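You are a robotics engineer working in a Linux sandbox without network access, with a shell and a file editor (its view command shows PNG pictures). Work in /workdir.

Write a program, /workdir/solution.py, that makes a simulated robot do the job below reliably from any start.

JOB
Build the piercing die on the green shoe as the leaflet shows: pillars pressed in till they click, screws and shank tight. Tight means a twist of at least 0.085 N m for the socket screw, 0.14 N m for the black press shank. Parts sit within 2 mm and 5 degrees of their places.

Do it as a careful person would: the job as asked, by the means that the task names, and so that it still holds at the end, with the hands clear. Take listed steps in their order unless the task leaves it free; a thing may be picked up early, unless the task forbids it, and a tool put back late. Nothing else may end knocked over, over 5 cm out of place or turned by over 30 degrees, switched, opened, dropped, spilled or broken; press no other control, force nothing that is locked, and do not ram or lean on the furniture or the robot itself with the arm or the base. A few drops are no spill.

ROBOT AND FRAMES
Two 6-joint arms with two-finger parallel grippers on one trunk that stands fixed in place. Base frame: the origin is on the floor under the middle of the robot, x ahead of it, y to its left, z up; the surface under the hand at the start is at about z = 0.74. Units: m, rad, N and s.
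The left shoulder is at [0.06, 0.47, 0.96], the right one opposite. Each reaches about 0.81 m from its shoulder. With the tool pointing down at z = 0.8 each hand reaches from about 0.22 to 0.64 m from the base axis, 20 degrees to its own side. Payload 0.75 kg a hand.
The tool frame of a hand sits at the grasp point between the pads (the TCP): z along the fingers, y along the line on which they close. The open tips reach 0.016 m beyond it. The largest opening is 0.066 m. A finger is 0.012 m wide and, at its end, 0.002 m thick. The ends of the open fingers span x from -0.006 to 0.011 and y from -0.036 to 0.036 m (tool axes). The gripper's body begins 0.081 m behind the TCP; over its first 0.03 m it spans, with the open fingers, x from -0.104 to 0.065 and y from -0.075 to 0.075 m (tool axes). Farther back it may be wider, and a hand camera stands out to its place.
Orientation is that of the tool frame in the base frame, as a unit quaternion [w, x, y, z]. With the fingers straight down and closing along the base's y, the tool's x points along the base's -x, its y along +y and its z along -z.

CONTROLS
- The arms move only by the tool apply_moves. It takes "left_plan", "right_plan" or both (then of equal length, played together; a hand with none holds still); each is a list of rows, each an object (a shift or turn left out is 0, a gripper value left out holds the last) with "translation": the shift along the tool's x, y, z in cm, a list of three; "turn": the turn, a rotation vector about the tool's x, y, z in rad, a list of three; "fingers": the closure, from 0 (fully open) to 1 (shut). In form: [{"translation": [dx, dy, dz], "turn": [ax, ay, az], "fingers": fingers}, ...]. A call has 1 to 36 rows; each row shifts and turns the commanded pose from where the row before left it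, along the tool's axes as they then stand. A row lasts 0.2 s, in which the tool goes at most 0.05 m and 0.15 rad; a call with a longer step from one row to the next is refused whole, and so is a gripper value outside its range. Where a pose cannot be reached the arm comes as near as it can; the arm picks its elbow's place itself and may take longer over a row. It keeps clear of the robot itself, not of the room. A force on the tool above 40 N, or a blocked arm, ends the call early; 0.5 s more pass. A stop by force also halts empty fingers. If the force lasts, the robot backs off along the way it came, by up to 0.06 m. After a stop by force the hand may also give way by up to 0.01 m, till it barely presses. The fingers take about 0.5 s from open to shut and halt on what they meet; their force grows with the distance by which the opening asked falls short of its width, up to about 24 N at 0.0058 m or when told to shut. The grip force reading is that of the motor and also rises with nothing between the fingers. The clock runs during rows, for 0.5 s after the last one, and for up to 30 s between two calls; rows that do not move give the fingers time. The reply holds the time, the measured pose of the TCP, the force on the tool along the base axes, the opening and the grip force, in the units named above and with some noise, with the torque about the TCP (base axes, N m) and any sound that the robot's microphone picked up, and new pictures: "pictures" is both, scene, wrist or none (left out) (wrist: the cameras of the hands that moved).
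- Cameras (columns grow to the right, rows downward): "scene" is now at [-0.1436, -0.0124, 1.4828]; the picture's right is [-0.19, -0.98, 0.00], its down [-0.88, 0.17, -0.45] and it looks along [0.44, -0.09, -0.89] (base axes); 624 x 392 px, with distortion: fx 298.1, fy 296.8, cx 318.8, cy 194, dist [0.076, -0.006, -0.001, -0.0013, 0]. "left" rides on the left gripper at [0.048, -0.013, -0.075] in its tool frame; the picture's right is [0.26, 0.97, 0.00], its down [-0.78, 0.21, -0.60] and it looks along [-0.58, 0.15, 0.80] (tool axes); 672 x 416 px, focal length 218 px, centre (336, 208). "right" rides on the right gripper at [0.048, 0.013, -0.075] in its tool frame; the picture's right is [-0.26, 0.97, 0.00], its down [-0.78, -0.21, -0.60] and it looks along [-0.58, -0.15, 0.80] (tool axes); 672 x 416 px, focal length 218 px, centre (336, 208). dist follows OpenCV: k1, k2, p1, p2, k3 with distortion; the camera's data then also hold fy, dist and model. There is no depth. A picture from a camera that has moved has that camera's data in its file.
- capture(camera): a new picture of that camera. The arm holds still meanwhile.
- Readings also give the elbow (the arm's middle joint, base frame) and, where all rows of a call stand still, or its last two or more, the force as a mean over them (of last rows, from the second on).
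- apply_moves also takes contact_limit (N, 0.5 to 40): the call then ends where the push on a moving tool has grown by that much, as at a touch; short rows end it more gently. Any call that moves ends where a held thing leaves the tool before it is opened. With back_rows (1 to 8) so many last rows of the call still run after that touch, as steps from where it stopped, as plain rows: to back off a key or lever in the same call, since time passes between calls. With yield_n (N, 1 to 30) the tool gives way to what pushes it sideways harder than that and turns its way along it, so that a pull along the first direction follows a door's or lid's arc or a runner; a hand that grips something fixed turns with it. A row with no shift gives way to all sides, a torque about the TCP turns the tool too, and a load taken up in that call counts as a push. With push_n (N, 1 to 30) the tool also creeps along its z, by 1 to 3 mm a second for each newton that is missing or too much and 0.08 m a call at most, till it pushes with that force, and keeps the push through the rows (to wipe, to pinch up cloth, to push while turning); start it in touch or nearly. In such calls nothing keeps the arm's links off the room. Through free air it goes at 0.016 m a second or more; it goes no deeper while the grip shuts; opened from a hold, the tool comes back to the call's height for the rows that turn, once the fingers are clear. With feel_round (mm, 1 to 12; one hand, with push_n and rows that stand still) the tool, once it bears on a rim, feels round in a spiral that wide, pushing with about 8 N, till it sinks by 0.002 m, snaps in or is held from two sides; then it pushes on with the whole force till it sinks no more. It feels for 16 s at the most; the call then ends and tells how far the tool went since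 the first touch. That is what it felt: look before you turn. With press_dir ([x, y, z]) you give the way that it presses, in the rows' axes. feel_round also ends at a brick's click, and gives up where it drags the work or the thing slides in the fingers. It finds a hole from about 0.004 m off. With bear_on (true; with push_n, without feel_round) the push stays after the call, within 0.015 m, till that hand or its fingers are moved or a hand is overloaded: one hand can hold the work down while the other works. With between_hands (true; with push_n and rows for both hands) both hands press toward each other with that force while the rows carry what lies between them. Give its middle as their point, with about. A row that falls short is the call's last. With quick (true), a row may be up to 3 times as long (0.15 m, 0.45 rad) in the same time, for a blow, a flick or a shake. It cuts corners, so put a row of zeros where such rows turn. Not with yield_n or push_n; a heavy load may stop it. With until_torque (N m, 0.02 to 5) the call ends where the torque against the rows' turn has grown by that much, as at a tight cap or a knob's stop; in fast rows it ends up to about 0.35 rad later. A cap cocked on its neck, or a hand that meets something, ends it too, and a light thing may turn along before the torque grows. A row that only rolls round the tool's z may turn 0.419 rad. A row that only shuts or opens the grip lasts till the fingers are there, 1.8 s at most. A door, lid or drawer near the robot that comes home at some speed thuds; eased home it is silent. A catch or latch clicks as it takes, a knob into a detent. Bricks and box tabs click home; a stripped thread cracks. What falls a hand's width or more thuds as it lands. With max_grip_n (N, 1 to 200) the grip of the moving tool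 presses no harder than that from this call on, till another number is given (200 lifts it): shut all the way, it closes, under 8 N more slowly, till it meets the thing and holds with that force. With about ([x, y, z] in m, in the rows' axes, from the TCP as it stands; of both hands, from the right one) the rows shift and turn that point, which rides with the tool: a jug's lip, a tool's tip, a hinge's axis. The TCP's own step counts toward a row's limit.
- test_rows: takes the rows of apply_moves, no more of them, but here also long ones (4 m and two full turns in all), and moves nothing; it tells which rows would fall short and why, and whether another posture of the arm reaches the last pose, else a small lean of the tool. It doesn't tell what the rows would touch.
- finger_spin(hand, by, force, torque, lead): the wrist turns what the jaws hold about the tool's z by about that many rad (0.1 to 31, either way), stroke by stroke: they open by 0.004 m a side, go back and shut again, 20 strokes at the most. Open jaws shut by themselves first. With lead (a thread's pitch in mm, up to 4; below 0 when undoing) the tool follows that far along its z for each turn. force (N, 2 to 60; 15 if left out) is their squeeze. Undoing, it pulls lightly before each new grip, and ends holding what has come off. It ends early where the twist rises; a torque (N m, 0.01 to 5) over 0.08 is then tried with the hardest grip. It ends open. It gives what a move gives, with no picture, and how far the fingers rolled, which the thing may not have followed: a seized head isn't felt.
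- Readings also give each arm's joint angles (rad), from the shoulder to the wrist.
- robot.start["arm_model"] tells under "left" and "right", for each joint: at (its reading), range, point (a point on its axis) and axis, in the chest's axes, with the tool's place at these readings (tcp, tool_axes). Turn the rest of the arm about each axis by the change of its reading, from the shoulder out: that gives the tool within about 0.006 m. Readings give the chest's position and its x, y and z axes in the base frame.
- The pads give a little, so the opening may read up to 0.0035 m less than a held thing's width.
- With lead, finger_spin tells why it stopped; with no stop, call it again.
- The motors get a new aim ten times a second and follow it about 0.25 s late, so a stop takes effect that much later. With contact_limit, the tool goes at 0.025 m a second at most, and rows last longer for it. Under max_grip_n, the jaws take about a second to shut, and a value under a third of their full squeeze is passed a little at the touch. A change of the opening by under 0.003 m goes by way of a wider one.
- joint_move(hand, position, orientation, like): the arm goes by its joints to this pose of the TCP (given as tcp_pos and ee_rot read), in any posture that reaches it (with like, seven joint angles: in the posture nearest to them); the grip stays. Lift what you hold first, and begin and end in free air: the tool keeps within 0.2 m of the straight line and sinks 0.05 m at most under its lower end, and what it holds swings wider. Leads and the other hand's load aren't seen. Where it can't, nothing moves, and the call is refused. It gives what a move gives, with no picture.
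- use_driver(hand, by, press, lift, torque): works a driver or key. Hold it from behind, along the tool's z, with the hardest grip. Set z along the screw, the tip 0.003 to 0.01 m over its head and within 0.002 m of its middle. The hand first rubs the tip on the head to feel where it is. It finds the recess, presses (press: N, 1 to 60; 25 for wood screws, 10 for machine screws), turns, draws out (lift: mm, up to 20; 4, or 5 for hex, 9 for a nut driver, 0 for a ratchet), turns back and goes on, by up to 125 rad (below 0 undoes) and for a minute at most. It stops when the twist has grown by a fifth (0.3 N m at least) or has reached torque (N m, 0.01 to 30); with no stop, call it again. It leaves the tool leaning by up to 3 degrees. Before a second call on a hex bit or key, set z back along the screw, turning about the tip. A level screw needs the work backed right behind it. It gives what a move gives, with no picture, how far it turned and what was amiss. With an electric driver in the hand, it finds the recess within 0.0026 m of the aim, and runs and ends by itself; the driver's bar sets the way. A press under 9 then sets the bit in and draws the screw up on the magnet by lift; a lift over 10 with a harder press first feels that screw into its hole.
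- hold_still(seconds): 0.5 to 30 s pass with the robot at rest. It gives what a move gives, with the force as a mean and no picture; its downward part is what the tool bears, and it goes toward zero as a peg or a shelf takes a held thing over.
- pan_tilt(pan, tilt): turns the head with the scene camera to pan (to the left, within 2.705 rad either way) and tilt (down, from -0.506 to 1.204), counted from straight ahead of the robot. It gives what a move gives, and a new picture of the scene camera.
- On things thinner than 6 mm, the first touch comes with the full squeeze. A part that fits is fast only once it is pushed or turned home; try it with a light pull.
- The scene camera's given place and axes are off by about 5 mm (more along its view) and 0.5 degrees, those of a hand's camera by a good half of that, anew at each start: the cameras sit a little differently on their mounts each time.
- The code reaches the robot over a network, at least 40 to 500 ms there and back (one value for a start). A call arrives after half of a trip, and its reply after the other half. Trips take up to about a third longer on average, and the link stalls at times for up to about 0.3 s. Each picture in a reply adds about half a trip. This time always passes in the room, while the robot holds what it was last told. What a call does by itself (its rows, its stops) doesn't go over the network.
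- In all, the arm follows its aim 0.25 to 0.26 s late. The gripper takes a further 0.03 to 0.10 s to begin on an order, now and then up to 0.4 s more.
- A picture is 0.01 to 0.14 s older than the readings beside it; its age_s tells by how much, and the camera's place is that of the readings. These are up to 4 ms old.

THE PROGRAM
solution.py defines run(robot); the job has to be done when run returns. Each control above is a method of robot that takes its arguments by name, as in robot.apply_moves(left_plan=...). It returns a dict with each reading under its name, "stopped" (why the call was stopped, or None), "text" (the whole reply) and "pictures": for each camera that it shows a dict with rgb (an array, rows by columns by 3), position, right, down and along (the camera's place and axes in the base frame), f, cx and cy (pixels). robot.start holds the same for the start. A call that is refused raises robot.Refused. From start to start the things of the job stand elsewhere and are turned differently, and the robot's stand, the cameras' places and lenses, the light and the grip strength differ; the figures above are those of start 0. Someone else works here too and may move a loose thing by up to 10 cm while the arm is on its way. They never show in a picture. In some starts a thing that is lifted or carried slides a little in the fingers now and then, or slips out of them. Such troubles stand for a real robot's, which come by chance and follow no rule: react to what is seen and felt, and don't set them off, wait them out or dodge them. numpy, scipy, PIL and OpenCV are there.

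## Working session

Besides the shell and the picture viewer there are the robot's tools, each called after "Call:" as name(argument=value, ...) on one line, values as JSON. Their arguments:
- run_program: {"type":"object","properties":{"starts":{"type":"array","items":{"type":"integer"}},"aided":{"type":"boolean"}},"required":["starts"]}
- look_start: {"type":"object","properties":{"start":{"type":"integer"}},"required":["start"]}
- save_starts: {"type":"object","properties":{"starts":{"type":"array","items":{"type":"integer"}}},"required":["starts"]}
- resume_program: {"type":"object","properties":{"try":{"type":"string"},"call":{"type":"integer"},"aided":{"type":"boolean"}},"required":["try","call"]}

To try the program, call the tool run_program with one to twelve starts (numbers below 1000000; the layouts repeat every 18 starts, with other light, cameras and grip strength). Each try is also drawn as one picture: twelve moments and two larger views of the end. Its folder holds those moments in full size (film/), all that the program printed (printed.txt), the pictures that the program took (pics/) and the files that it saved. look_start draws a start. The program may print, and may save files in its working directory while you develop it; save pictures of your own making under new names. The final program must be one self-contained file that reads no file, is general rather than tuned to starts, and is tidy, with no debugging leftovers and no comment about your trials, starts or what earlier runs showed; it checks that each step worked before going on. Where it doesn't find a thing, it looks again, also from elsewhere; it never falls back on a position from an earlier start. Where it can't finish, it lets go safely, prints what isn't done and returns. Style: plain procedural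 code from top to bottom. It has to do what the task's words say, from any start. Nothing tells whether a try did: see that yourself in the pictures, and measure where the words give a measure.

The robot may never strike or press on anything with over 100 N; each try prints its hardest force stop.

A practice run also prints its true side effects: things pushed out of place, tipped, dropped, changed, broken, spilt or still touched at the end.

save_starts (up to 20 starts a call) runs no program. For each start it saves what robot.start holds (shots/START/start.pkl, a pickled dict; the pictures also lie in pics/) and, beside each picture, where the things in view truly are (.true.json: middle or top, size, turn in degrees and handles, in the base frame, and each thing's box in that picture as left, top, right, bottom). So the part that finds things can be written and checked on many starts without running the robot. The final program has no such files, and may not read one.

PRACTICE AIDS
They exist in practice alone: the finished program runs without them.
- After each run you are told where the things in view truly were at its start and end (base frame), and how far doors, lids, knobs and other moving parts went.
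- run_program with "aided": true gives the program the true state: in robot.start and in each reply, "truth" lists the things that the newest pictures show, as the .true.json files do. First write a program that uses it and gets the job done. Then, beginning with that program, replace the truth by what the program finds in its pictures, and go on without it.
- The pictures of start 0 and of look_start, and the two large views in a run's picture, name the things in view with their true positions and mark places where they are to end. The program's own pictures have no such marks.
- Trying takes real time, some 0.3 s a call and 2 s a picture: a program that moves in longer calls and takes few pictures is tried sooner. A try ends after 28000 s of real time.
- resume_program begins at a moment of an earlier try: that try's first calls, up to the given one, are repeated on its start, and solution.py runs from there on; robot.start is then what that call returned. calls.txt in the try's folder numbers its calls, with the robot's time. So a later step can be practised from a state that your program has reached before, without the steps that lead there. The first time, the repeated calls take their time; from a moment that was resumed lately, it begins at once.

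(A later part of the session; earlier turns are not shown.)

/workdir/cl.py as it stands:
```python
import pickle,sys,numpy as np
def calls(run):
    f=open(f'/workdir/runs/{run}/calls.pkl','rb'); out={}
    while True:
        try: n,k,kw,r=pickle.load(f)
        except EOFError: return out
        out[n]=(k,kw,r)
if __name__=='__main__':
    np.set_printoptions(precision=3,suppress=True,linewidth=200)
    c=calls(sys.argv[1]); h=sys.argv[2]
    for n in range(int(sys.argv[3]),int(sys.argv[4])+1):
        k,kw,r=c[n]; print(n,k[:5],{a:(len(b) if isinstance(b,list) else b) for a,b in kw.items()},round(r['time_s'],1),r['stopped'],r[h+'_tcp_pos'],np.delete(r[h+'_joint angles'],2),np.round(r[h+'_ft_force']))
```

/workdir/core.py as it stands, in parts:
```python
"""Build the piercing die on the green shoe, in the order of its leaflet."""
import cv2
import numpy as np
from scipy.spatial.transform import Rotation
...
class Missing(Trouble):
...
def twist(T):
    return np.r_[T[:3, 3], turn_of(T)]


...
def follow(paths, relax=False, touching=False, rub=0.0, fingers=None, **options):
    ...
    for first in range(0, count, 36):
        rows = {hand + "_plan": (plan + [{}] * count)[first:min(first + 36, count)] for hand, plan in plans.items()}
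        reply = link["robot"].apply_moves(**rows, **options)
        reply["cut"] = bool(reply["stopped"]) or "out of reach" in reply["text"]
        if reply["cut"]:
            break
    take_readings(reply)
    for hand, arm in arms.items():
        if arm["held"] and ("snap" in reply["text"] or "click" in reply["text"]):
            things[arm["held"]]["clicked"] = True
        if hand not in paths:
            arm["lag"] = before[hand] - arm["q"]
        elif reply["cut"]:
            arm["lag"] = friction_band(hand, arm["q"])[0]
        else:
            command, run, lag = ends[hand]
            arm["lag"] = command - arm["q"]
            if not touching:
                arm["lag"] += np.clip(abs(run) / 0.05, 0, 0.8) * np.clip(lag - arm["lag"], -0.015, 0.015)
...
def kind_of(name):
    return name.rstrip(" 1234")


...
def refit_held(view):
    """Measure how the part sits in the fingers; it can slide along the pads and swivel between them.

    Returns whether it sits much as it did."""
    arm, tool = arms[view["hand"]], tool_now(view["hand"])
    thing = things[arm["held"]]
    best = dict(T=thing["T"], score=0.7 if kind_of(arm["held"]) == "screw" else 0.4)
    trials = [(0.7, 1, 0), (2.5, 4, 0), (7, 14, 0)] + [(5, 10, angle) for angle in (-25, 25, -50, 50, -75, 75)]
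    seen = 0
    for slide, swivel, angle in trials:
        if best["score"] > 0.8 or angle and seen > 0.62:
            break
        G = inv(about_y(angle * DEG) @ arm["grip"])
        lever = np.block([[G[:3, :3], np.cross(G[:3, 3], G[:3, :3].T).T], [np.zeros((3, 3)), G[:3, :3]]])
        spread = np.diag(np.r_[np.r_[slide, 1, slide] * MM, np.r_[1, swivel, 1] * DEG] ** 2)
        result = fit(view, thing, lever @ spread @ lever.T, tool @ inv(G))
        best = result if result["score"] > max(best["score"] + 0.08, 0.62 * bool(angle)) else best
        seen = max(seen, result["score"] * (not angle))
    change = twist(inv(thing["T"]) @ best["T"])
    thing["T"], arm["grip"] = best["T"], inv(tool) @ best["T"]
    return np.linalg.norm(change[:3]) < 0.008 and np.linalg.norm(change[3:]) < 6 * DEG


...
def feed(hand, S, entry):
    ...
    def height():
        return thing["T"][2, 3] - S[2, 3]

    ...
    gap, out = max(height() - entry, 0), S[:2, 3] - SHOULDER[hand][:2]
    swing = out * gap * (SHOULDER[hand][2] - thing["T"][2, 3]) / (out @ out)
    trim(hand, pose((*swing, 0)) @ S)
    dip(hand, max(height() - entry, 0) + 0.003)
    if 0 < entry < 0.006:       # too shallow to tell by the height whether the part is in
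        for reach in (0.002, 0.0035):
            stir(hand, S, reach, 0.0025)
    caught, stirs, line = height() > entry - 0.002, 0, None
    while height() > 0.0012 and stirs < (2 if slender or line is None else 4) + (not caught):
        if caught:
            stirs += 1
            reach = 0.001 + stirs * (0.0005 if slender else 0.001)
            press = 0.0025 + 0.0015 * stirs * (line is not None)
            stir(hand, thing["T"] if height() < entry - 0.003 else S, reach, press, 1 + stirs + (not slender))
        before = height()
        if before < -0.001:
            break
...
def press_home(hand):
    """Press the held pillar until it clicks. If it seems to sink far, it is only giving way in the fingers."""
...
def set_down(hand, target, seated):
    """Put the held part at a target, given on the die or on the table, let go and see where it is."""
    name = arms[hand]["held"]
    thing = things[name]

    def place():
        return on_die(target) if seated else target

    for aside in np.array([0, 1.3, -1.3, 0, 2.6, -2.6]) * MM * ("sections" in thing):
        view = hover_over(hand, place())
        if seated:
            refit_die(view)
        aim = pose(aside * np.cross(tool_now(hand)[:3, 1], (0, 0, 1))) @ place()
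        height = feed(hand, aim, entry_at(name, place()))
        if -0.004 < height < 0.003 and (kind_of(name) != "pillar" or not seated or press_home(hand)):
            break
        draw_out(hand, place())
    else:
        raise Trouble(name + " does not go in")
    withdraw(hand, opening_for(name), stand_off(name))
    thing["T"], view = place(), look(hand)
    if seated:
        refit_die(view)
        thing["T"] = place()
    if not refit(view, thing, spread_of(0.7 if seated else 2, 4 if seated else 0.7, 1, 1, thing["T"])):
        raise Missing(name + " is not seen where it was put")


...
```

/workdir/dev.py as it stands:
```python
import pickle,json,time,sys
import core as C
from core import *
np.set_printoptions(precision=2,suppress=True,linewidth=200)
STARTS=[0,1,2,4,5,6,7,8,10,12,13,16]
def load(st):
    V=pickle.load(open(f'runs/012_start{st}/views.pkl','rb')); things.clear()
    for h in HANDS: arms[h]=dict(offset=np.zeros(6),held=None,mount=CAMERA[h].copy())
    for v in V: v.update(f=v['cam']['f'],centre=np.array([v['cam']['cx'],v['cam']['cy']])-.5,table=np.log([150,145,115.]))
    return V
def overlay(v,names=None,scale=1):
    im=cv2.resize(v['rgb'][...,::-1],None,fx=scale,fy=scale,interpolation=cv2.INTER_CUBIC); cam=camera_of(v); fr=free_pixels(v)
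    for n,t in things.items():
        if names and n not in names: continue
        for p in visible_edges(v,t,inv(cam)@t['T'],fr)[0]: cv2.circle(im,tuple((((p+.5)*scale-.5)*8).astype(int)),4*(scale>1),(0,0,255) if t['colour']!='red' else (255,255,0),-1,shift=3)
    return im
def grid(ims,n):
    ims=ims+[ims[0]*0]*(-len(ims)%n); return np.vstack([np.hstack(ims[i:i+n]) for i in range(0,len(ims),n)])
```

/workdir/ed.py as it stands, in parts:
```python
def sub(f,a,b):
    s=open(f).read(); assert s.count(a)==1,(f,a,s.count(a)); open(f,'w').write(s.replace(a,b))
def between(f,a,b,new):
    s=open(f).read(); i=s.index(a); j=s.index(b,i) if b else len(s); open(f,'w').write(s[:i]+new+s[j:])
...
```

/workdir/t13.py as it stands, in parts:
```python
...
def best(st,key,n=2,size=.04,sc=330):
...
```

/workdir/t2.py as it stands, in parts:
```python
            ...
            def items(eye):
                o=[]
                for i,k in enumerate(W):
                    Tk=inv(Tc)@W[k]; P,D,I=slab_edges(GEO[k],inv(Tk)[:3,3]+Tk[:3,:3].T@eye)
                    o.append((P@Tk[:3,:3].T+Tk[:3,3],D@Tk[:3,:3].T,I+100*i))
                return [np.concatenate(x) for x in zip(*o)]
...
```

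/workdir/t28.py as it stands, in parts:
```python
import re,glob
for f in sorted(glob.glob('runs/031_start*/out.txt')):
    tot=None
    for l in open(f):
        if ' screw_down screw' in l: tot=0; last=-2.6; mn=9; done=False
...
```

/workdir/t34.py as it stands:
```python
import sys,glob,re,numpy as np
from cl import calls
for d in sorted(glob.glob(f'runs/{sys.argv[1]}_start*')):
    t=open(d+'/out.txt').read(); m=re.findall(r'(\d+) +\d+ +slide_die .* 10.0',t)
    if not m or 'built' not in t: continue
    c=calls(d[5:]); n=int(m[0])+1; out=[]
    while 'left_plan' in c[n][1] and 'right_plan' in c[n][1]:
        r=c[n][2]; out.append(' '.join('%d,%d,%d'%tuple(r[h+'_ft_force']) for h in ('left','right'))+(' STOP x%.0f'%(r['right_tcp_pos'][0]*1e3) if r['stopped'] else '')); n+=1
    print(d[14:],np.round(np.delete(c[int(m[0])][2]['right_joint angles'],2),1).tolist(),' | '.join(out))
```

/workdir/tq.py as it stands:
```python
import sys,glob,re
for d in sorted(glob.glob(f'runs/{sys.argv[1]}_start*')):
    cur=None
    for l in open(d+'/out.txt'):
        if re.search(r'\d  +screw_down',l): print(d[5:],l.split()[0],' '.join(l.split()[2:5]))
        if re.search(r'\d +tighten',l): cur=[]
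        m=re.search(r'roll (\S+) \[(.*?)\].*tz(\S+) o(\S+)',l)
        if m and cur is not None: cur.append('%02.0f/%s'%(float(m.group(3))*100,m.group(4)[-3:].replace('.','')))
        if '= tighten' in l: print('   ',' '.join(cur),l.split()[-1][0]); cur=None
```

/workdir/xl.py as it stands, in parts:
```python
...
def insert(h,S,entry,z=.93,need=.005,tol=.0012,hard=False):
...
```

```bash
cd /workdir && grep -h " held " runs/034_start*/out.txt | awk '{n=0; for(i=1;i<=NF;i++) if ($i ~ /^[01]\.[0-9][0-9]$/) n++; if (n>3) print}' | cut -c1-200 | head -40; cat vw.py; cat ed.py
```

```text
 443 1188    held punch 3 0.57 0.55 0.55 0.60 0.28 0.57 0.24 0.44 0.28 [-0.2 -0.1 -0.3  0.5 -0.1 -0. ] true-belief [2.8 0.5 0.6] z[0.796, 0.85] tilt 2 yaw -75.0
 471 1258    held punch 2 0.59 0.61 0.62 0.71 0.40 0.64 0.30 0.59 0.24 [ 29.5  -8.6   6.7   0.  -32.   -0. ] true-belief [-13.3   4.7  -2. ] z[0.798, 0.852] tilt 2 yaw -74.0
 344 1022    held screw 1 0.53 0.59 0.59 0.72 0.62 0.81 [  3.7  -1.9 -19.9  -1.5 -23.5  -1.2] true-belief [-4.   6.5 12.8] z[0.756, 0.771] tilt 84 yaw -74.0
"""vw.py run:call[:name] ... crops round a thing (default: held part's foot) with and without the model's edges"""
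from dev import *
import os
def load_view(run,n):
    v,a,t=pickle.load(open(f'runs/{run}/views/{n}.pkl','rb')); v['rgb']=cv2.imdecode(v['rgb'],1); arms.update(a); things.clear(); things.update(t); return v
if __name__=='__main__':
    ims=[]; half=int(os.environ.get('H',55)); sc=int(os.environ.get('S',4))
    for a in sys.argv[1:]:
        run,n,*name=a.split(':'); v=load_view(run,n); name=name[0].replace('_',' ') if name else arms[v['hand']]['held']
        p=project(v,carry(inv(camera_of(v)),centre_of(things[name]))); x,y=np.clip(p,half,[672-half,416-half]).astype(int)
        raw=cv2.resize(v['rgb'][...,::-1],None,fx=sc,fy=sc,interpolation=cv2.INTER_CUBIC)
        for im in (raw,overlay(v,None,sc))[:int(os.environ.get('O',2))]: ims.append(im[(y-half)*sc:(y+half)*sc,(x-half)*sc:(x+half)*sc])
    if os.path.exists('v/a.png'): os.remove('v/a.png')
    cv2.imwrite('v/a.png',grid(ims,min(len(ims),int(os.environ.get('N',4)))))
def sub(f,a,b):
    s=open(f).read(); assert s.count(a)==1,(f,a,s.count(a)); open(f,'w').write(s.replace(a,b))
def between(f,a,b,new):
    s=open(f).read(); i=s.index(a); j=s.index(b,i) if b else len(s); open(f,'w').write(s[:i]+new+s[j:])
A,B,Cc,D,E,F,G,H,I=['/workdir/src/'+x+'.py' for x in('a_head','b_arm','c_parts','d_see','e_map','f_plan','g_hands','h_carry','i_job')]
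```

```bash
cd /workdir && python tq.py 034 | head -60; python t34.py 034 | head -40
```

```text
034_start0 197 screw_down screw 1
    00/88 10/88 06/88 -1/88 09/87 09/87 12/87 08/87 10/87 07/87 09/87 07/86 05/86 05/86 07/86 10/91 18/92 T
034_start0 280 screw_down screw 2
    -2/91 01/91 04/91 09/91 11/91 09/91 08/91 02/86 -1/86 11/86 09/86 11/84 18/84 15/86 12/87 07/90 08/89 12/85 05/85 14/89 07/90 06/89 05/87 16/87 22/90 T
034_start0 659 screw_down shank [
    00/36 30/41 T
034_start12 145 screw_down screw 1
    02/80 07/80 08/77 09/77 05/77 09/77 07/77 09/77 10/77 12/77 15/77 23/83 T
034_start12 221 screw_down screw 2
    02/88 03/88 00/88 03/88 -3/88 11/88 05/88 09/88 06/88 09/88 12/88 07/88 -1/87 09/85 11/86 12/87 08/93 10/86 04/84 04/85 07/88 16/88 T
034_start12 629 screw_down shank [
    05/40 26/43 28/42 T
034_start2 186 screw_down screw 1
    -1/87 06/87 05/85 08/84 08/84 -3/84 09/84 10/84 00/84 10/84 00/84 00/84 00/83 06/83 11/85 21/90 T
034_start2 258 screw_down screw 2
    -3/79 10/79 13/79 07/79 08/79 11/79 06/79 06/79 14/79 15/79 16/80 19/89 T
034_start2 626 screw_down shank [
    03/40 29/43 30/38 T
034_start55 165 screw_down screw 1
    -1/83 06/83 08/83 07/83 01/83 09/82 09/82 03/82 12/82 11/82 09/82 16/84 13/87 T
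034_start55 240 screw_down screw 2
    04/82 09/82 08/82 09/82 08/82 -2/82 05/82 06/82 15/82 11/82 18/83 20/87 T
034_start70 208 screw_down screw 1
    02/84 02/84 10/84 10/84 08/84 11/84 10/84 08/84 08/84 10/84 07/84 20/85 24/86 18/86 14/86 10/85 17/84 19/89 T
034_start70 298 screw_down screw 2
    00/88 07/88 08/88 02/88 03/88 04/88 07/88 13/88 11/88 10/88 14/88 07/88 13/84 07/83 11/83 15/89 11/88 07/88 08/87 13/84 04/84 14/85 14/88 14/87 16/86 20/87 T
034_start70 709 screw_down shank [
    02/39 35/42 30/40 T
034_start77 234 screw_down screw 2
    01/84 05/85 07/85 10/85 09/85 08/85 10/85 07/85 05/84 08/83 02/81 12/77 22/76 27/77 T
034_start78 175 screw_down screw 1
    -5/86 03/86 06/86 07/86 06/86 08/86 09/86 05/85 07/85 02/85 11/82 10/82 15/82 12/86 08/84 03/85 07/86 13/87 15/88 14/87 16/88 T
034_start78 257 screw_down screw 2
    -2/85 05/85 05/85 12/85 10/85 12/85 12/85 14/85 15/85 10/84 10/84 22/85 15/86 -4/85 04/81 07/80 14/80 26/84 T
034_start78 595 screw_down shank [
    -2/41 28/41 27/42 T
034_start79 189 screw_down screw 2
    01/85 07/85 08/83 09/79 06/79 08/79 08/79 06/79 07/79 02/79 02/79 09/79 11/79 18/80 13/81 10/85 T
034_start79 302 screw_down screw 1
    -2/83 05/83 07/83 07/83 06/83 11/83 06/83 13/83 13/83 14/84 12/86 17/90 T
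034_start81 170 screw_down screw 2
    08/82 09/82 10/82 07/82 11/82 11/82 10/82 13/82 12/82 17/82 22/86 T
034_start81 239 screw_down screw 1
    03/83 08/76 08/79 02/79 04/79 05/79 10/79 06/79 04/79 03/79 18/79 25/77 30/78 T
034_start82 208 screw_down screw 1
    03/86 06/86 08/85 08/85 07/85 07/85 08/85 09/85 01/85 02/85 12/85 10/85 12/86 05/85 16/85 10/88 12/89 T
034_start82 276 screw_down screw 2
    01/85 06/85 09/85 10/85 11/85 07/85 -2/85 09/84 10/84 09/84 09/84 11/84 04/83 06/83 10/84 17/86 06/89 T
0 [1.0, 0.5, 2.0, 0.7, 0.2, -1.0] -19,14,7 -21,-15,10 | -19,11,4 -24,-14,12 | -21,13,6 -26,-17,13
12 [1.0, 0.5, 2.0, 0.7, 0.3, -1.1] -20,17,9 -19,-13,9 | -20,12,5 -21,-11,11 | -19,12,4 -19,-10,10
2 [1.0, 0.6, 1.9, 0.5, 0.3, -0.9] -21,13,11 -23,-18,12 | 1,0,1 0,0,4 STOP x355 | 5,-3,-1 6,6,0 STOP x367 | 2,-1,4 2,3,4 STOP x368 | 4,-3,-1 7,6,-1 STOP x380 | 5,-2,2 2,2,4 STOP x380 | -24,13,14 -27,-22,11 | -24,13,12 -26,-20,11
70 [0.9, 0.5, 2.0, 0.8, 0.3, -1.1] -20,14,10 -23,-18,11 | -22,14,11 -23,-14,10 | -26,16,13 -27,-18,12 | -23,13,10 -27,-16,12 | -28,15,11 -29,-16,12
78 [0.8, 0.5, 2.2, 1.6, 0.4, -2.3] -21,18,8 -24,-13,17 | -20,17,6 -20,-7,12 | -19,14,7 -23,-9,14
```

```bash
cd /workdir && for f in runs/03[0-4]_start*/out.txt; do grep -H -B4 "slipped out" $f | grep -v "^--" | cut -c1-190 | (grep -q DROP || true) ; done; grep -c "slipped" runs/0[23][0-9]_start*/out.txt | grep -v ":0"; grep -h "^ *[0-9]* *[0-9]* *# " runs/03[2-4]_start*/out.txt | sed 's/^[^#]*#//' | sed 's/[0-9.]\+/N/g' | sort | uniq -c | sort -rn | cut -c1-260 | head -30
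```

```text
runs/031_start44/out.txt:2
runs/031_start50/out.txt:1
runs/033_start70/out.txt:1
runs/034_start75/out.txt:1
runs/034_start77/out.txt:3
runs/034_start79/out.txt:7
runs/034_start81/out.txt:3
runs/034_start82/out.txt:1
runs/034_start85/out.txt:1
     26  apply_moves None ['heard: snap']
      9  apply_moves None ['heard: thud']
      8  apply_moves stopped in row N (right hand): the force on the tool passed its limit at N N (the readings are from after the []
      8  apply_moves stopped in row N (left hand): the held thing left the tool; the commanded pose is now the measured one []
      3  apply_moves stopped in row N (right hand): the force on the tool passed its limit at N N (the readings are from after th []
      2  apply_moves None ['heard: pop']
```

```bash
cd /workdir && for r in 031_start44 031_start50 033_start70 034_start85; do echo == $r; grep -B7 -A3 "slipped out" runs/$r/out.txt | cut -c1-210; done; grep -h -B3 -A3 "heard: pop" runs/034*/out.txt | cut -c1-170
```

```text
== 031_start44
 215  514   fit screw 2 s0.88 n18 [ 0.3  0.1 -4.3 -0.3 -0.1  0. ] true-belief [-0.8  1.7  4.5] z[0.755, 0.789] tilt 0 yaw 78.0
 215  514   = screw_down False
 215  514  bring screw 2 [-57.  21.  15.] 6.0
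 215  514   pick_up screw 2 left c5.1 lean -35
 219  537    fit screw 2 s0.81 n18 [-0.8  0.6  0.  -0.  -0.   0. ] true-belief [0.1 1.1 4.5] z[0.755, 0.789] tilt 0 yaw 78.0
 224  544    draw_out left [371.8 127.9 750.7]
 225  546     # apply_moves stopped in row 5 (left hand): the held thing left the tool; the commanded pose is now the measured one []
screw 2 slipped out of the fingers
 225  546   look_for screw 2  0
 225  546    survey 0
 255  665   pick_up screw 2 left c8.2 lean -35
 258  684    fit screw 2 s0.81 n18 [ 0.3 -0.4 -0.   0.  -0.   0. ] true-belief [-0.   1.3  5.4] z[0.755, 0.789] tilt 0 yaw 78.0
 258  684     = settle 1.9
 260  688    draw_out left [372.  127.6 749.8]
 261  690     # apply_moves stopped in row 5 (left hand): the held thing left the tool; the commanded pose is now the measured one []
screw 2 slipped out of the fingers
 261  690   look_for screw 2  0
 261  690    survey 0
Traceback (most recent call last):
== 031_start50
 134  396  == STATE step 0 die plate
 134  396  bring die plate [ 0.  0. 22.] 0.0
 134  396   pick_up die plate left c1.4 lean 10
 139  415    fit die plate s0.93 n262 [ 0.4  0.4  0.1 -0.1 -0.2 -0.2] true-belief [-4.1 -1.3 -0.6] z[0.76, 0.771] tilt 0 yaw -101.0
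 140  417     = settle 2.4
 142  422    draw_out left [314.1 218.3 760.1]
 143  424     # apply_moves stopped in row 6 (left hand): the held thing left the tool; the commanded pose is now the measured one []
die plate slipped out of the fingers
 143  424   look_for die plate  0
 143  424    survey 0
 173  550   pick_up die plate left c1.4 lean 10
== 033_start70
 151  438    fit stripper s0.90 n265 [ 0.5  0.5 -0.1 -0.  -0.1 -0.3] true-belief [0.4 0.7 0.1] z[0.76, 0.77] tilt 0 yaw -112.0
 151  438     = settle 2.0
 153  442    draw_out left [475.6 212.3 759.9]
 154  444      = move [-215.3  126.1   39.4] tilt 0.3 F[ -0.   0. -12.] tz0.06 o55.6
 155  445    held stripper 0.87 [-0.3 -0.5  0.  -0.2 -0.2 -0. ] true-belief [0.4 1.4 0. ] z[0.78, 0.79] tilt 0 yaw -112.0
 155  445   set_down left [ 0.  0. 33.] True
 156  450    # apply_moves stopped in row 15 (left hand): the held thing left the tool; the commanded pose is now the measured one []
stripper slipped out of the fingers
 156  450   look_for stripper  0
 156  450    survey 0
 187  577   pick_up stripper right c0.1 lean 0
== 034_start85
  94  284   pick_up stripper left c0.4 lean 0
  97  292    fit stripper s0.90 n252 [-0.3  0.2  1.   0.1 -0.1  0. ] true-belief [ 2.6  1.8 -1. ] z[0.76, 0.77] tilt 0 yaw -74.0
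  99  296    draw_out left [375.4 284.2 761. ]
 100  298      = move [-288.1   16.7   40.9] tilt 0.5 F[  2.  -1. -14.] tz0.01 o55.9
 101  299    held stripper 0.86 [-0.1 -0.4 -0.1  0.5  0.1 -0. ] true-belief [ 2.6  2.  -1.1] z[0.779, 0.79] tilt 0 yaw -74.0
 101  299   set_down left [ 0.  0. 33.] True
 102  304    # apply_moves stopped in row 23 (left hand): the held thing left the tool; the commanded pose is now the measured one []
stripper slipped out of the fingers
 102  304   look_for stripper  0
 102  304    survey 0
not seen: stripper
 330  789      = stir 5.0 8.5 [87.1  2.5 -0.2] tilt 1.5 F[  9. -14.   7.] tz0.03 o15.0
 330  789     = feed -5.7
 330  789    draw_out left [352.2 -44.8 745.5]
 331  791     # apply_moves None ['heard: pop']
 331  791      = move [90.   3.7 27.3] tilt 1.3 F[ 0.  0. -9.] tz0.00 o15.0
 332  792      = move [88.3  3.2 40.5] tilt 1.2 F[  8. -11.  -7.] tz0.00 o15.0
 335  797    held pillar 2 0.51 0.62 0.75 [-3.   5.   5.4 -0.1 -0.8  0. ] true-belief [-2.  -0.3 -0. ] z[0.786, 0.897] tilt 0 yaw 173.0
--
 438 1251    fit pillar 1 s0.79 n133 [-0.2 -0.1 -0.2 -0.2  0.1 -0.1] true-belief [-4.2 -2.4 -4.4] z[0.745, 0.855] tilt 0 yaw 20.0
 438 1251     = settle 2.2
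 443 1259    draw_out right [346.7 -45.3 749.4]
 444 1261     # apply_moves None ['heard: pop']
 444 1261      = move [83.4 -0.6 32.1] tilt 0.4 F[  0.  -0. -10.] tz-0.03 o14.9
 445 1262    held pillar 1 0.71 0.76 0.76 [-0.4 -0.2 -0.7  0.  -0.2 -0. ] true-belief [-2.6 -2.4 -3.9] z[0.768, 0.879] tilt 0 yaw 20.0
 445 1262   set_down right [83.   0.   5.5] True
```

```bash
cd /workdir && ls runs/034_start75 runs/034_start85; cat dev.py; cat t31.py; ls runs/034_start*/lost_*
```

```text
runs/034_start75:
calls.pkl
calls.txt
film
film.png
lost_106.pkl
lost_136.pkl
lost_164.pkl
out.txt
pics
printed.txt
solution.py
state_30.pkl
state_92.pkl
views

runs/034_start85:
calls.pkl
calls.txt
film
film.png
lost_102.pkl
lost_133.pkl
lost_161.pkl
out.txt
pics
printed.txt
solution.py
state_30.pkl
state_70.pkl
state_94.pkl
views
import pickle,json,time,sys
import core as C
from core import *
np.set_printoptions(precision=2,suppress=True,linewidth=200)
STARTS=[0,1,2,4,5,6,7,8,10,12,13,16]
def load(st):
    V=pickle.load(open(f'runs/012_start{st}/views.pkl','rb')); things.clear()
    for h in HANDS: arms[h]=dict(offset=np.zeros(6),held=None,mount=CAMERA[h].copy())
    for v in V: v.update(f=v['cam']['f'],centre=np.array([v['cam']['cx'],v['cam']['cy']])-.5,table=np.log([150,145,115.]))
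    return V
def overlay(v,names=None,scale=1):
    im=cv2.resize(v['rgb'][...,::-1],None,fx=scale,fy=scale,interpolation=cv2.INTER_CUBIC); cam=camera_of(v); fr=free_pixels(v)
    for n,t in things.items():
        if names and n not in names: continue
        for p in visible_edges(v,t,inv(cam)@t['T'],fr)[0]: cv2.circle(im,tuple((((p+.5)*scale-.5)*8).astype(int)),4*(scale>1),(0,0,255) if t['colour']!='red' else (255,255,0),-1,shift=3)
    return im
def grid(ims,n):
    ims=ims+[ims[0]*0]*(-len(ims)%n); return np.vstack([np.hstack(ims[i:i+n]) for i in range(0,len(ims),n)])
import sys,glob,pickle
from dev import *
def state(run,n=None,step=None):
    for f in sorted(glob.glob(f'runs/{run}/state_*.pkl'),key=lambda f:int(f.split('_')[-1][:-4])):
        a,t,tt,k,more=pickle.load(open(f,'rb'))
        if k==n or (n is None and more['step']==step): arms.update(a); things.clear(); things.update(t); table_top.update(tt); return k
def why(name,T=None,top=4):
    T=things[name]['T'] if T is None else T; back,rise,op=stand_off(name),entry_at(name,T)+.02,opening_for(name); out=[]
    for hand in HANDS:
        spins=np.arange(48)*np.pi/24 if 'sections' in things[name] and abs(T[2,2])>.9 else [0,np.pi]
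        for g,c in grasps(name):
            for s in spins:
                G=T@about_z(s)@g
                if G[2,2]>-.1: continue
                st=[strain(hand,P) for P in (G,G@back,raised(G,rise))]
                if max(st)<40:
                    cr=[crowding(*hand_points(hand,P,op),[name]) for P in (G,G@back,raised(G,rise))]
                    out.append((max(st)+max(cr),hand,round(np.arccos(-G[2,2])/DEG),round(np.arctan2(G[1,2],G[0,2])/DEG),np.array(st),np.array(cr),G))
    out.sort(key=lambda x:x[0])
    for o in out[:top]:
        print(*o[:6]); 
        for P in (o[6],o[6]@back):
            p,room=hand_points(o[1],P,op); print('    ',[(n,np.argmin(distance(t,p)/room),round((distance(t,p)).min()*1e3)) for n,t in things.items() if n!=name and (distance(t,p)/room).min()<.8],'table %.0f'%((p[:,2].min()-TABLE)*1e3))
if __name__=='__main__':
    print(state('033_start55',step=7)); print(things['spring 2']['T'][:3,3],things['leaflet']['T'][:3,3],len(BODY),len(WEDGE)); why('spring 2')
    print(state('033_start62',step=0)); print(things['die plate']['T'][:3,3],heading(things['die plate']['T'])/DEG); why('die plate')
runs/034_start0/lost_33.pkl
runs/034_start12/lost_328.pkl
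runs/034_start55/lost_487.pkl
runs/034_start55/lost_518.pkl
runs/034_start55/lost_546.pkl
runs/034_start55/lost_574.pkl
runs/034_start75/lost_106.pkl
runs/034_start75/lost_136.pkl
runs/034_start75/lost_164.pkl
runs/034_start77/lost_113.pkl
runs/034_start77/lost_178.pkl
runs/034_start77/lost_305.pkl
runs/034_start77/lost_363.pkl
runs/034_start77/lost_393.pkl
runs/034_start77/lost_421.pkl
runs/034_start77/lost_449.pkl
runs/034_start77/lost_477.pkl
runs/034_start77/lost_505.pkl
runs/034_start78/lost_33.pkl
runs/034_start79/lost_133.pkl
runs/034_start79/lost_249.pkl
runs/034_start79/lost_375.pkl
runs/034_start79/lost_479.pkl
runs/034_start79/lost_543.pkl
runs/034_start79/lost_573.pkl
runs/034_start79/lost_643.pkl
runs/034_start79/lost_718.pkl
runs/034_start79/lost_748.pkl
runs/034_start79/lost_776.pkl
runs/034_start81/lost_295.pkl
runs/034_start81/lost_326.pkl
runs/034_start81/lost_393.pkl
runs/034_start81/lost_458.pkl
runs/034_start81/lost_488.pkl
runs/034_start81/lost_516.pkl
runs/034_start81/lost_544.pkl
runs/034_start81/lost_572.pkl
runs/034_start81/lost_600.pkl
runs/034_start81/lost_628.pkl
runs/034_start81/lost_656.pkl
runs/034_start82/lost_393.pkl
runs/034_start82/lost_423.pkl
runs/034_start82/lost_451.pkl
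runs/034_start82/lost_479.pkl
runs/034_start82/lost_507.pkl
runs/034_start82/lost_535.pkl
runs/034_start82/lost_563.pkl
runs/034_start82/lost_591.pkl
runs/034_start85/lost_102.pkl
runs/034_start85/lost_133.pkl
runs/034_start85/lost_161.pkl
```

```bash
cd /workdir && cat > sl.py <<'E'
import glob,re,sys,numpy as np
for f in sorted(glob.glob('runs/03[0-4]_start*/out.txt')):
    L=open(f).read().split('\n'); ev=[]; n=0; prev=''
    for i,l in enumerate(L):
        if ' set_down ' in l: n+=1
        m=re.search(r' held (.*?) [01]\.\d\d.*?\[(.*?)\]',l)
        if m and ' set_down ' in L[i-1]:
            d=np.array(m.group(2).split(),float)
            if np.linalg.norm(d[:3])>2.2 or np.linalg.norm(d[3:])>2.5: ev.append('%d:%s %.0fmm %.0fdeg'%(n,m.group(1),np.linalg.norm(d[:3]),np.linalg.norm(d[3:])))
        if 'slipped' in l and 'DROP' not in ''.join(L[i-3:i]): ev.append('%d:SLIP %s'%(n,l[:10]))
    print(f.split('/')[1],n,ev)
E
python sl.py
```

```text
030_start13 4 []
030_start7 5 []
031_start36 2 []
031_start37 2 []
031_start39 18 ['14:punch 4 6mm 2deg', '15:punch 4 10mm 10deg']
031_start41 1 []
031_start43 4 []
031_start44 4 ['4:SLIP screw 2 sl', '4:SLIP screw 2 sl']
031_start45 18 ['2:screw 2 3mm 2deg']
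031_start46 19 ['14:punch 1 8mm 4deg']
031_start49 15 []
031_start50 7 ['4:SLIP die plate ']
031_start52 3 []
031_start58 4 []
033_start54 10 ['2:spring 2 3mm 0deg', '4:stripper 4mm 1deg', '7:screw 2 5mm 7deg', '9:screw 2 7mm 10deg', '10:screw 2 4mm 2deg']
033_start55 9 []
033_start59 16 ['16:shank 1mm 3deg']
033_start62 17 ['7:pillar 1 2mm 0deg']
033_start66 7 []
033_start70 7 ['4:die plate 2mm 0deg', '5:SLIP stripper s']
034_start0 17 []
034_start12 17 ['16:shank 4mm 8deg']
034_start2 18 ['5:stripper 5mm 1deg', '9:pillar 1 3mm 1deg', '12:punch plate 5mm 1deg']
034_start55 14 []
034_start70 18 ['7:screw 2 4mm 2deg']
034_start75 3 []
034_start77 8 []
034_start78 16 ['12:punch 3 3mm 2deg']
034_start79 17 ['3:stripper 3mm 1deg', '9:pillar 1 5mm 1deg']
034_start81 11 []
034_start82 11 []
034_start85 3 ['3:SLIP stripper s']
```

```bash
cd /workdir && cat > sl2.py <<'E'
import glob,pickle,numpy as np
def calls(run):
    out=[]; f=open(f'runs/{run}/calls.pkl','rb')
    while 1:
        try: out.append(pickle.load(f))
        except Exception: return out
if __name__=='__main__':
  for f in sorted(glob.glob('runs/03[1-4]_start*/calls.pkl')):
    run=f.split('/')[1]; L=calls(run); g={}
    for n,k,kw,r in L:
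        for h in('left','right'):
            o=r[h+'_opening']*1e3
            if r[h+'_gripper_force']>8 and 39<o<58: g.setdefault((h[0],int(o>50)),[]).append((o,r[h+'_gripper_force']))
    print(run,{k:np.round(np.median(v,0),1).tolist() for k,v in sorted(g.items())})
  for run,n0 in (('034_start85',102),('033_start70',156),('031_start50',143)):
    for n,k,kw,r in calls(run):
        if n0-2<=n<=n0: print(run,n,r['time_s'],r['left_tcp_pos'],r['left_opening'],r['left_gripper_force'],r['left_ft_force'],len(kw.get('left_plan',[])),r['stopped'])
E
python sl2.py
```

```text
031_start36 {}
031_start37 {}
031_start39 {('l', 1): [55.8, 33.0], ('r', 0): [41.4, 33.2]}
031_start41 {}
031_start43 {('l', 1): [55.9, 32.9]}
031_start44 {('l', 1): [56.0, 20.0]}
031_start45 {('l', 1): [55.9, 33.0], ('r', 0): [42.0, 33.1]}
031_start46 {('l', 1): [55.7, 32.9], ('r', 0): [41.7, 33.0]}
031_start49 {('l', 1): [55.8, 31.0], ('r', 0): [41.8, 31.1]}
031_start50 {('l', 1): [55.9, 31.0]}
031_start52 {}
031_start58 {('l', 1): [55.7, 23.0]}
033_start54 {('l', 1): [56.0, 24.0]}
033_start55 {('l', 1): [55.8, 33.0]}
033_start59 {('l', 1): [55.7, 29.1], ('r', 0): [42.0, 29.1]}
033_start62 {('l', 0): [41.9, 32.8], ('l', 1): [55.6, 33.0], ('r', 0): [41.9, 33.0]}
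033_start66 {('l', 1): [55.7, 25.0]}
033_start70 {('l', 1): [55.7, 33.0], ('r', 1): [56.0, 33.0]}
034_start0 {('l', 1): [56.0, 24.0], ('r', 0): [41.8, 24.0]}
034_start12 {('l', 1): [55.7, 26.0], ('r', 0): [42.1, 26.1]}
034_start2 {('l', 1): [55.8, 29.9], ('r', 0): [41.8, 30.0]}
034_start55 {('l', 1): [55.8, 33.0], ('r', 0): [42.0, 32.9]}
034_start70 {('l', 1): [55.6, 33.1], ('r', 0): [42.0, 33.0]}
034_start75 {('l', 1): [55.7, 29.0]}
034_start77 {('l', 1): [55.7, 33.0], ('r', 1): [55.8, 33.2]}
034_start78 {('l', 1): [55.8, 29.0], ('r', 0): [41.9, 29.0]}
034_start79 {('l', 1): [55.8, 33.0], ('r', 0): [41.9, 32.9]}
034_start81 {('l', 1): [55.6, 32.8]}
034_start82 {('l', 1): [56.0, 33.0]}
034_start85 {('l', 1): [55.9, 23.0]}
034_start85 100 298.1 [0.3802, 0.2835, 0.7961] 0.0559 22.7 [2.0, -0.9, -13.9] 6 None
034_start85 101 298.9 [0.3804, 0.2834, 0.7964] 0.0559 23.0 [1.0, 0.0, -14.3] 1 None
034_start85 102 304.3 [0.386, 0.051, 0.8356] 0.0 17.0 [11.8, -17.2, -2.8] 26 stopped in row 23 (left hand): the held thing left the tool; the commanded pose is now the measured one
033_start70 154 444.2 [0.4769, 0.2116, 0.8002] 0.0556 32.9 [-0.2, 0.2, -12.2] 5 None
033_start70 155 445.2 [0.4772, 0.2114, 0.8007] 0.0556 33.3 [0.9, -0.5, -13.5] 1 None
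033_start70 156 449.6 [0.3587, 0.0005, 0.8481] 0.0 23.2 [8.6, -13.5, 1.7] 15 stopped in row 15 (left hand): the held thing left the tool; the commanded pose is now the measured one
031_start50 141 420.2 [0.3099, 0.2188, 0.7778] 0.0656 0.1 [-1.4, 0.2, -2.7] 12 None
031_start50 142 421.5 [0.3101, 0.2188, 0.7779] 0.0559 31.5 [-0.8, -1.4, 0.6] 2 None
031_start50 143 424.0 [0.3144, 0.2163, 0.8013] 0.0 23.5 [2.8, -1.9, 0.5] 6 stopped in row 6 (left hand): the held thing left the tool; the commanded pose is now the measured one
```

```bash
cd /workdir && python - <<'E'
from ed import *
# wide swivel trials must fit clearly better
between(G,'''        best = result if result["score"] > max(best["score"] + 0.08, 0.62''','''    change = twist(inv(thing["T"]) @ best["T"])''','''        best = result if result["score"] > max(best["score"] + 0.08, max(0.62, seen + 0.2) * bool(angle)) else best
        seen = max(seen, result["score"] * (not angle))
''')
# pillars: a click ends the feeding, a pop takes it back
sub(B,'''        if arm["held"] and ("snap" in reply["text"] or "click" in reply["text"]):
            things[arm["held"]]["clicked"] = True
''','''        heard = re.findall(r"\\b(snap|click|pop)", reply["text"])
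        if heard and arm["held"] and kind_of(arm["held"]) == "pillar":
            things[arm["held"]]["clicked"] = heard[-1] != "pop"
''')
sub(A,'import cv2\n','import re\n\nimport cv2\n')
sub(H,'''    while height() > 0.0012 and stirs < (2 if slender or line is None else 4) + (not caught):''',
'''    while height() > 0.0012 and not thing.get("clicked") and stirs < (2 if slender or line is None else 4) + (not caught):''')
sub(H,'''        if -0.004 < height < 0.003 and (kind_of(name) != "pillar" or not seated or press_home(hand)):
            break''','''        if -0.004 < height < 0.003 and (kind_of(name) != "pillar" or not seated or press_home(hand)) or thing.get("clicked"):
            break''')
E
grep -h -B8 -A3 "heard: snap" runs/034_start2/out.txt runs/034_start79/out.txt | cut -c1-150; python - <<'E'
import sys; sys.path.insert(0,'/workdir')
from sl2 import *
import re
t=open('/workdir/runs/034_start2/calls.txt').read(); print(t[:600])
E
```

```text
 321  757      = dip 6.6 [85.1  1.2 22.1] tilt 0.4 F[-9. 17.  4.] tz0.01 o15.1
 322  762      = stir 2.0 2.5 [84.1  0.3 15.4] tilt 1.4 F[ 1. -3. -1.] tz0.01 o15.2
 323  763      = move [86.   2.3 10.9] tilt 0.8 F[-0.  3.  9.] tz0.00 o15.2
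 324  764      = move [86.1  2.3 10.8] tilt 0.8 F[-5. 10.  8.] tz0.01 o15.2
 325  770      = stir 3.0 5.5 [86.8  2.7  9.8] tilt 1.1 F[-2.  4.  7.] tz-0.01 o15.2
 326  771      = move [86.7  2.3  9.7] tilt 1.3 F[  9. -16.  -2.] tz0.01 o15.2
 327  778      = stir 4.0 7.0 [87.3  3.1  7.2] tilt 1.9 F[-6. 11.  5.] tz-0.07 o15.2
 328  780      = move [86.9  2.4  7.3] tilt 1.0 F[ 10. -15.  -7.] tz0.01 o15.2
 329  788     # apply_moves None ['heard: snap']
 330  789      = stir 5.0 8.5 [87.1  2.5 -0.2] tilt 1.5 F[  9. -14.   7.] tz0.03 o15.0
 330  789     = feed -5.7
 330  789    draw_out left [352.2 -44.8 745.5]
--
 347  821    fit die s0.85 n255 [ 0.  -0.   0.1] true-belief [-2.5 -0.  11. ] z
 347  821    feed left [351.7 -43.8 745.5] 16.5
 350  826      = trim  [83.9 -0.6 27.1] tilt 0.2 F[-10.  18.  -1.] tz0.01 o15.0
 351  828      = dip 8.1 [82.9 -0.4 18.9] tilt 0.3 F[-8. 14.  1.] tz0.00 o15.0
 352  829      = dip 4.0 [82.2 -1.  15. ] tilt 0.8 F[-1.  2.  2.] tz-0.03 o15.0
 353  830      = move [82.6 -0.5  5.9] tilt 0.9 F[-1.  2.  5.] tz-0.04 o15.0
 353  830     = feed 0.4
 353  830    press_home left
 354  832     # apply_moves None ['heard: snap']
 354  832      = dip 8.0 [82.6 -0.4  4.8] tilt 1.0 F[-10.  18.   7.] tz0.00 o15.0
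 354  832     = press_home True
 358  838    fit die s0.87 n264 [-0.1 -0.   0.1] true-belief [-2.3 -0.  11. ] z
--
 372  867    feed left [357.  121.  745.5] 16.5
 374  870      = trim  [-82.7   1.1  24.2] tilt 0.2 F[-5.  4.  1.] tz-0.04 o15.0
 375  872      = dip 5.2 [-82.8   1.3  22.4] tilt 0.4 F[-8.  9.  4.] tz0.00 o15.0
 376  876      = stir 2.0 2.5 [-84.4  -1.3  19.2] tilt 1.3 F[-3.  4.  1.] tz-0.03 o15.1
 377  878      = dip 4.0 [-85.   -1.8  16.2] tilt 1.5 F[-3.  2.  2.] tz-0.04 o15.1
 378  879      = move [-84.5  -1.3   6. ] tilt 1.5 F[-0. -2.  8.] tz-0.02 o15.1
 378  879     = feed 0.5
 378  879    press_home left
 379  880     # apply_moves None ['heard: snap']
 379  880      = dip 8.0 [-84.1  -1.8   5.2] tilt 1.6 F[-8.  8. 11.] tz0.04 o15.1
 379  880     = press_home True
 383  886    fit die s0.78 n346 [0.3 0.  0. ] true-belief [-3. -0. 11.] z[0.
--
 417 1190    feed left [346.9 -44.7 745.5] 16.5
 420 1194      = trim  [83.8  0.5 25.8] tilt 0.5 F[-0.  0.  1.] tz-0.24 o15.2
 421 1195      = dip 6.8 [83.2 -0.1 21.3] tilt 0.4 F[-5.  4.  3.] tz-0.03 o15.2
 422 1200      = stir 2.0 2.5 [83.6 -0.  18.2] tilt 0.5 F[-6.  3.  1.] tz0.27 o15.2
 423 1201      = dip 4.0 [83.5  0.1 17. ] tilt 0.5 F[-2.  2.  3.] tz0.00 o15.2
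 424 1207      = stir 3.0 2.5 [82.7  0.2 11.9] tilt 0.5 F[ 6. -3.  0.] tz-0.34 o15.2
 425 1208      = move [83.6  0.5  7. ] tilt 0.7 F[-17.  16.   6.] tz0.06 o15.2
 426 1209      = move [83.8  0.5  6.9] tilt 1.1 F[-4.  6.  6.] tz-0.02 o15.2
 427 1216     # apply_moves None ['heard: snap']
 427 1216      = stir 4.0 7.0 [85.3 -1.   5.5] tilt 2.0 F[3. 0. 4.] tz0.14 o15.2
 428 1218      = move [84.1 -0.2  5.5] tilt 0.9 F[ 0. -0. -8.] tz-0.20 o15.2
 428 1218     = feed 0.0
--
 448 1267    held pillar 1 0.77 0.78 0.77 [ 0.4  0.3 -1.1 -0.2 -0.7  0. ] true-belief [-3.3 -2.1 -2.4] z[0.779, 0.89] tilt 1 yaw 20.0
 448 1267    fit die s0.83 n304 [-0.4 -0.3  0. ] true-belief [-4.  -2.7 11. ] z
 448 1267    feed right [346.5 -45.2 745.5] 16.5
 450 1270      = trim  [82.7  0.6 24.6] tilt 0.2 F[ 0. -0.  2.] tz0.01 o14.9
 451 1272      = dip 5.6 [84.1 -0.5 19.7] tilt 0.2 F[-6. -7.  1.] tz-0.02 o14.9
 452 1273      = dip 4.0 [84.2 -0.2 17.5] tilt 0.3 F[-1. -0.  2.] tz-0.03 o14.9
 453 1274      = dip 4.0 [85.2 -0.9 13.9] tilt 0.8 F[ -7. -10.   0.] tz0.02 o14.9
 454 1275      = move [84.5 -0.5  8.4] tilt 0.7 F[-2. -2.  8.] tz-0.04 o14.9
 455 1276     # apply_moves None ['heard: snap']
 455 1276      = move [84.7 -0.7  7.5] tilt 0.8 F[-2. -2. 10.] tz-0.05 o14.9
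 456 1281      = stir 2.0 4.0 [84.8 -0.9  7.3] tilt 0.8 F[ -7. -10.   5.] tz0.05 o14.9
 457 1282      = move [84.7 -1.   7.3] tilt 0.9 F[-5. -6.  8.] tz-0.04 o14.9
--
 516 1486   set_down left [-83.    0.    5.5] True
 519 1493    held pillar 2 0.76 0.77 0.75 [-0.1 -0.   0.1 -0.1 -0.  -0. ] true-belief [-3.6 -2.5 -1.3] z[0.781, 0.892] tilt 1 yaw -127.0
 519 1493    fit die s0.78 n306 [-0.4 -1.  -0. ] true-belief [-3.9 -2.4 11. ] z
 519 1493    feed left [351.2 120.4 745.5] 16.5
 522 1497      = trim  [-81.4   0.6  23.8] tilt 0.3 F[ 2. -4.  1.] tz-0.01 o15.1
 523 1499      = dip 4.8 [-83.5   0.2  19.6] tilt 0.4 F[-5.  6.  2.] tz0.07 o15.1
 524 1500      = dip 4.0 [-83.4  -0.1  18. ] tilt 0.5 F[-2.  1.  2.] tz0.02 o15.1
 525 1501      = dip 4.0 [-83.3  -0.2  15.3] tilt 0.6 F[-0.  0.  4.] tz0.01 o15.1
 526 1503     # apply_moves None ['heard: snap']
 526 1503      = move [-83.    0.2   5.8] tilt 0.4 F[ 0.  0. 11.] tz0.07 o15.1
 526 1503     = feed 0.3
 526 1503    press_home left
1 1.6 s joint_move
2 3.7 s joint_move
3 7.5 s apply_moves
4 11.8 s apply_moves
5 15.8 s apply_moves
6 18.3 s apply_moves
7 21.3 s apply_moves
8 25.6 s apply_moves
9 29.4 s apply_moves
10 33.7 s apply_moves
11 37.5 s apply_moves
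12 41.2 s apply_moves
13 46.2 s apply_moves
14 49.7 s apply_moves
15 57.4 s apply_moves
16 58.6 s apply_moves
17 62.4 s apply_moves
18 66.6 s apply_moves
19 70.8 s apply_moves
20 73.4 s apply_moves
21 76.5 s apply_moves
22 80.7 s apply_moves
23 84.6 s apply_moves
24 88.8 s apply_moves
25 92.7 s apply_moves
26 96.4 s apply_moves
27 101.2 s apply_moves
28 104.6 s apply_mo
```

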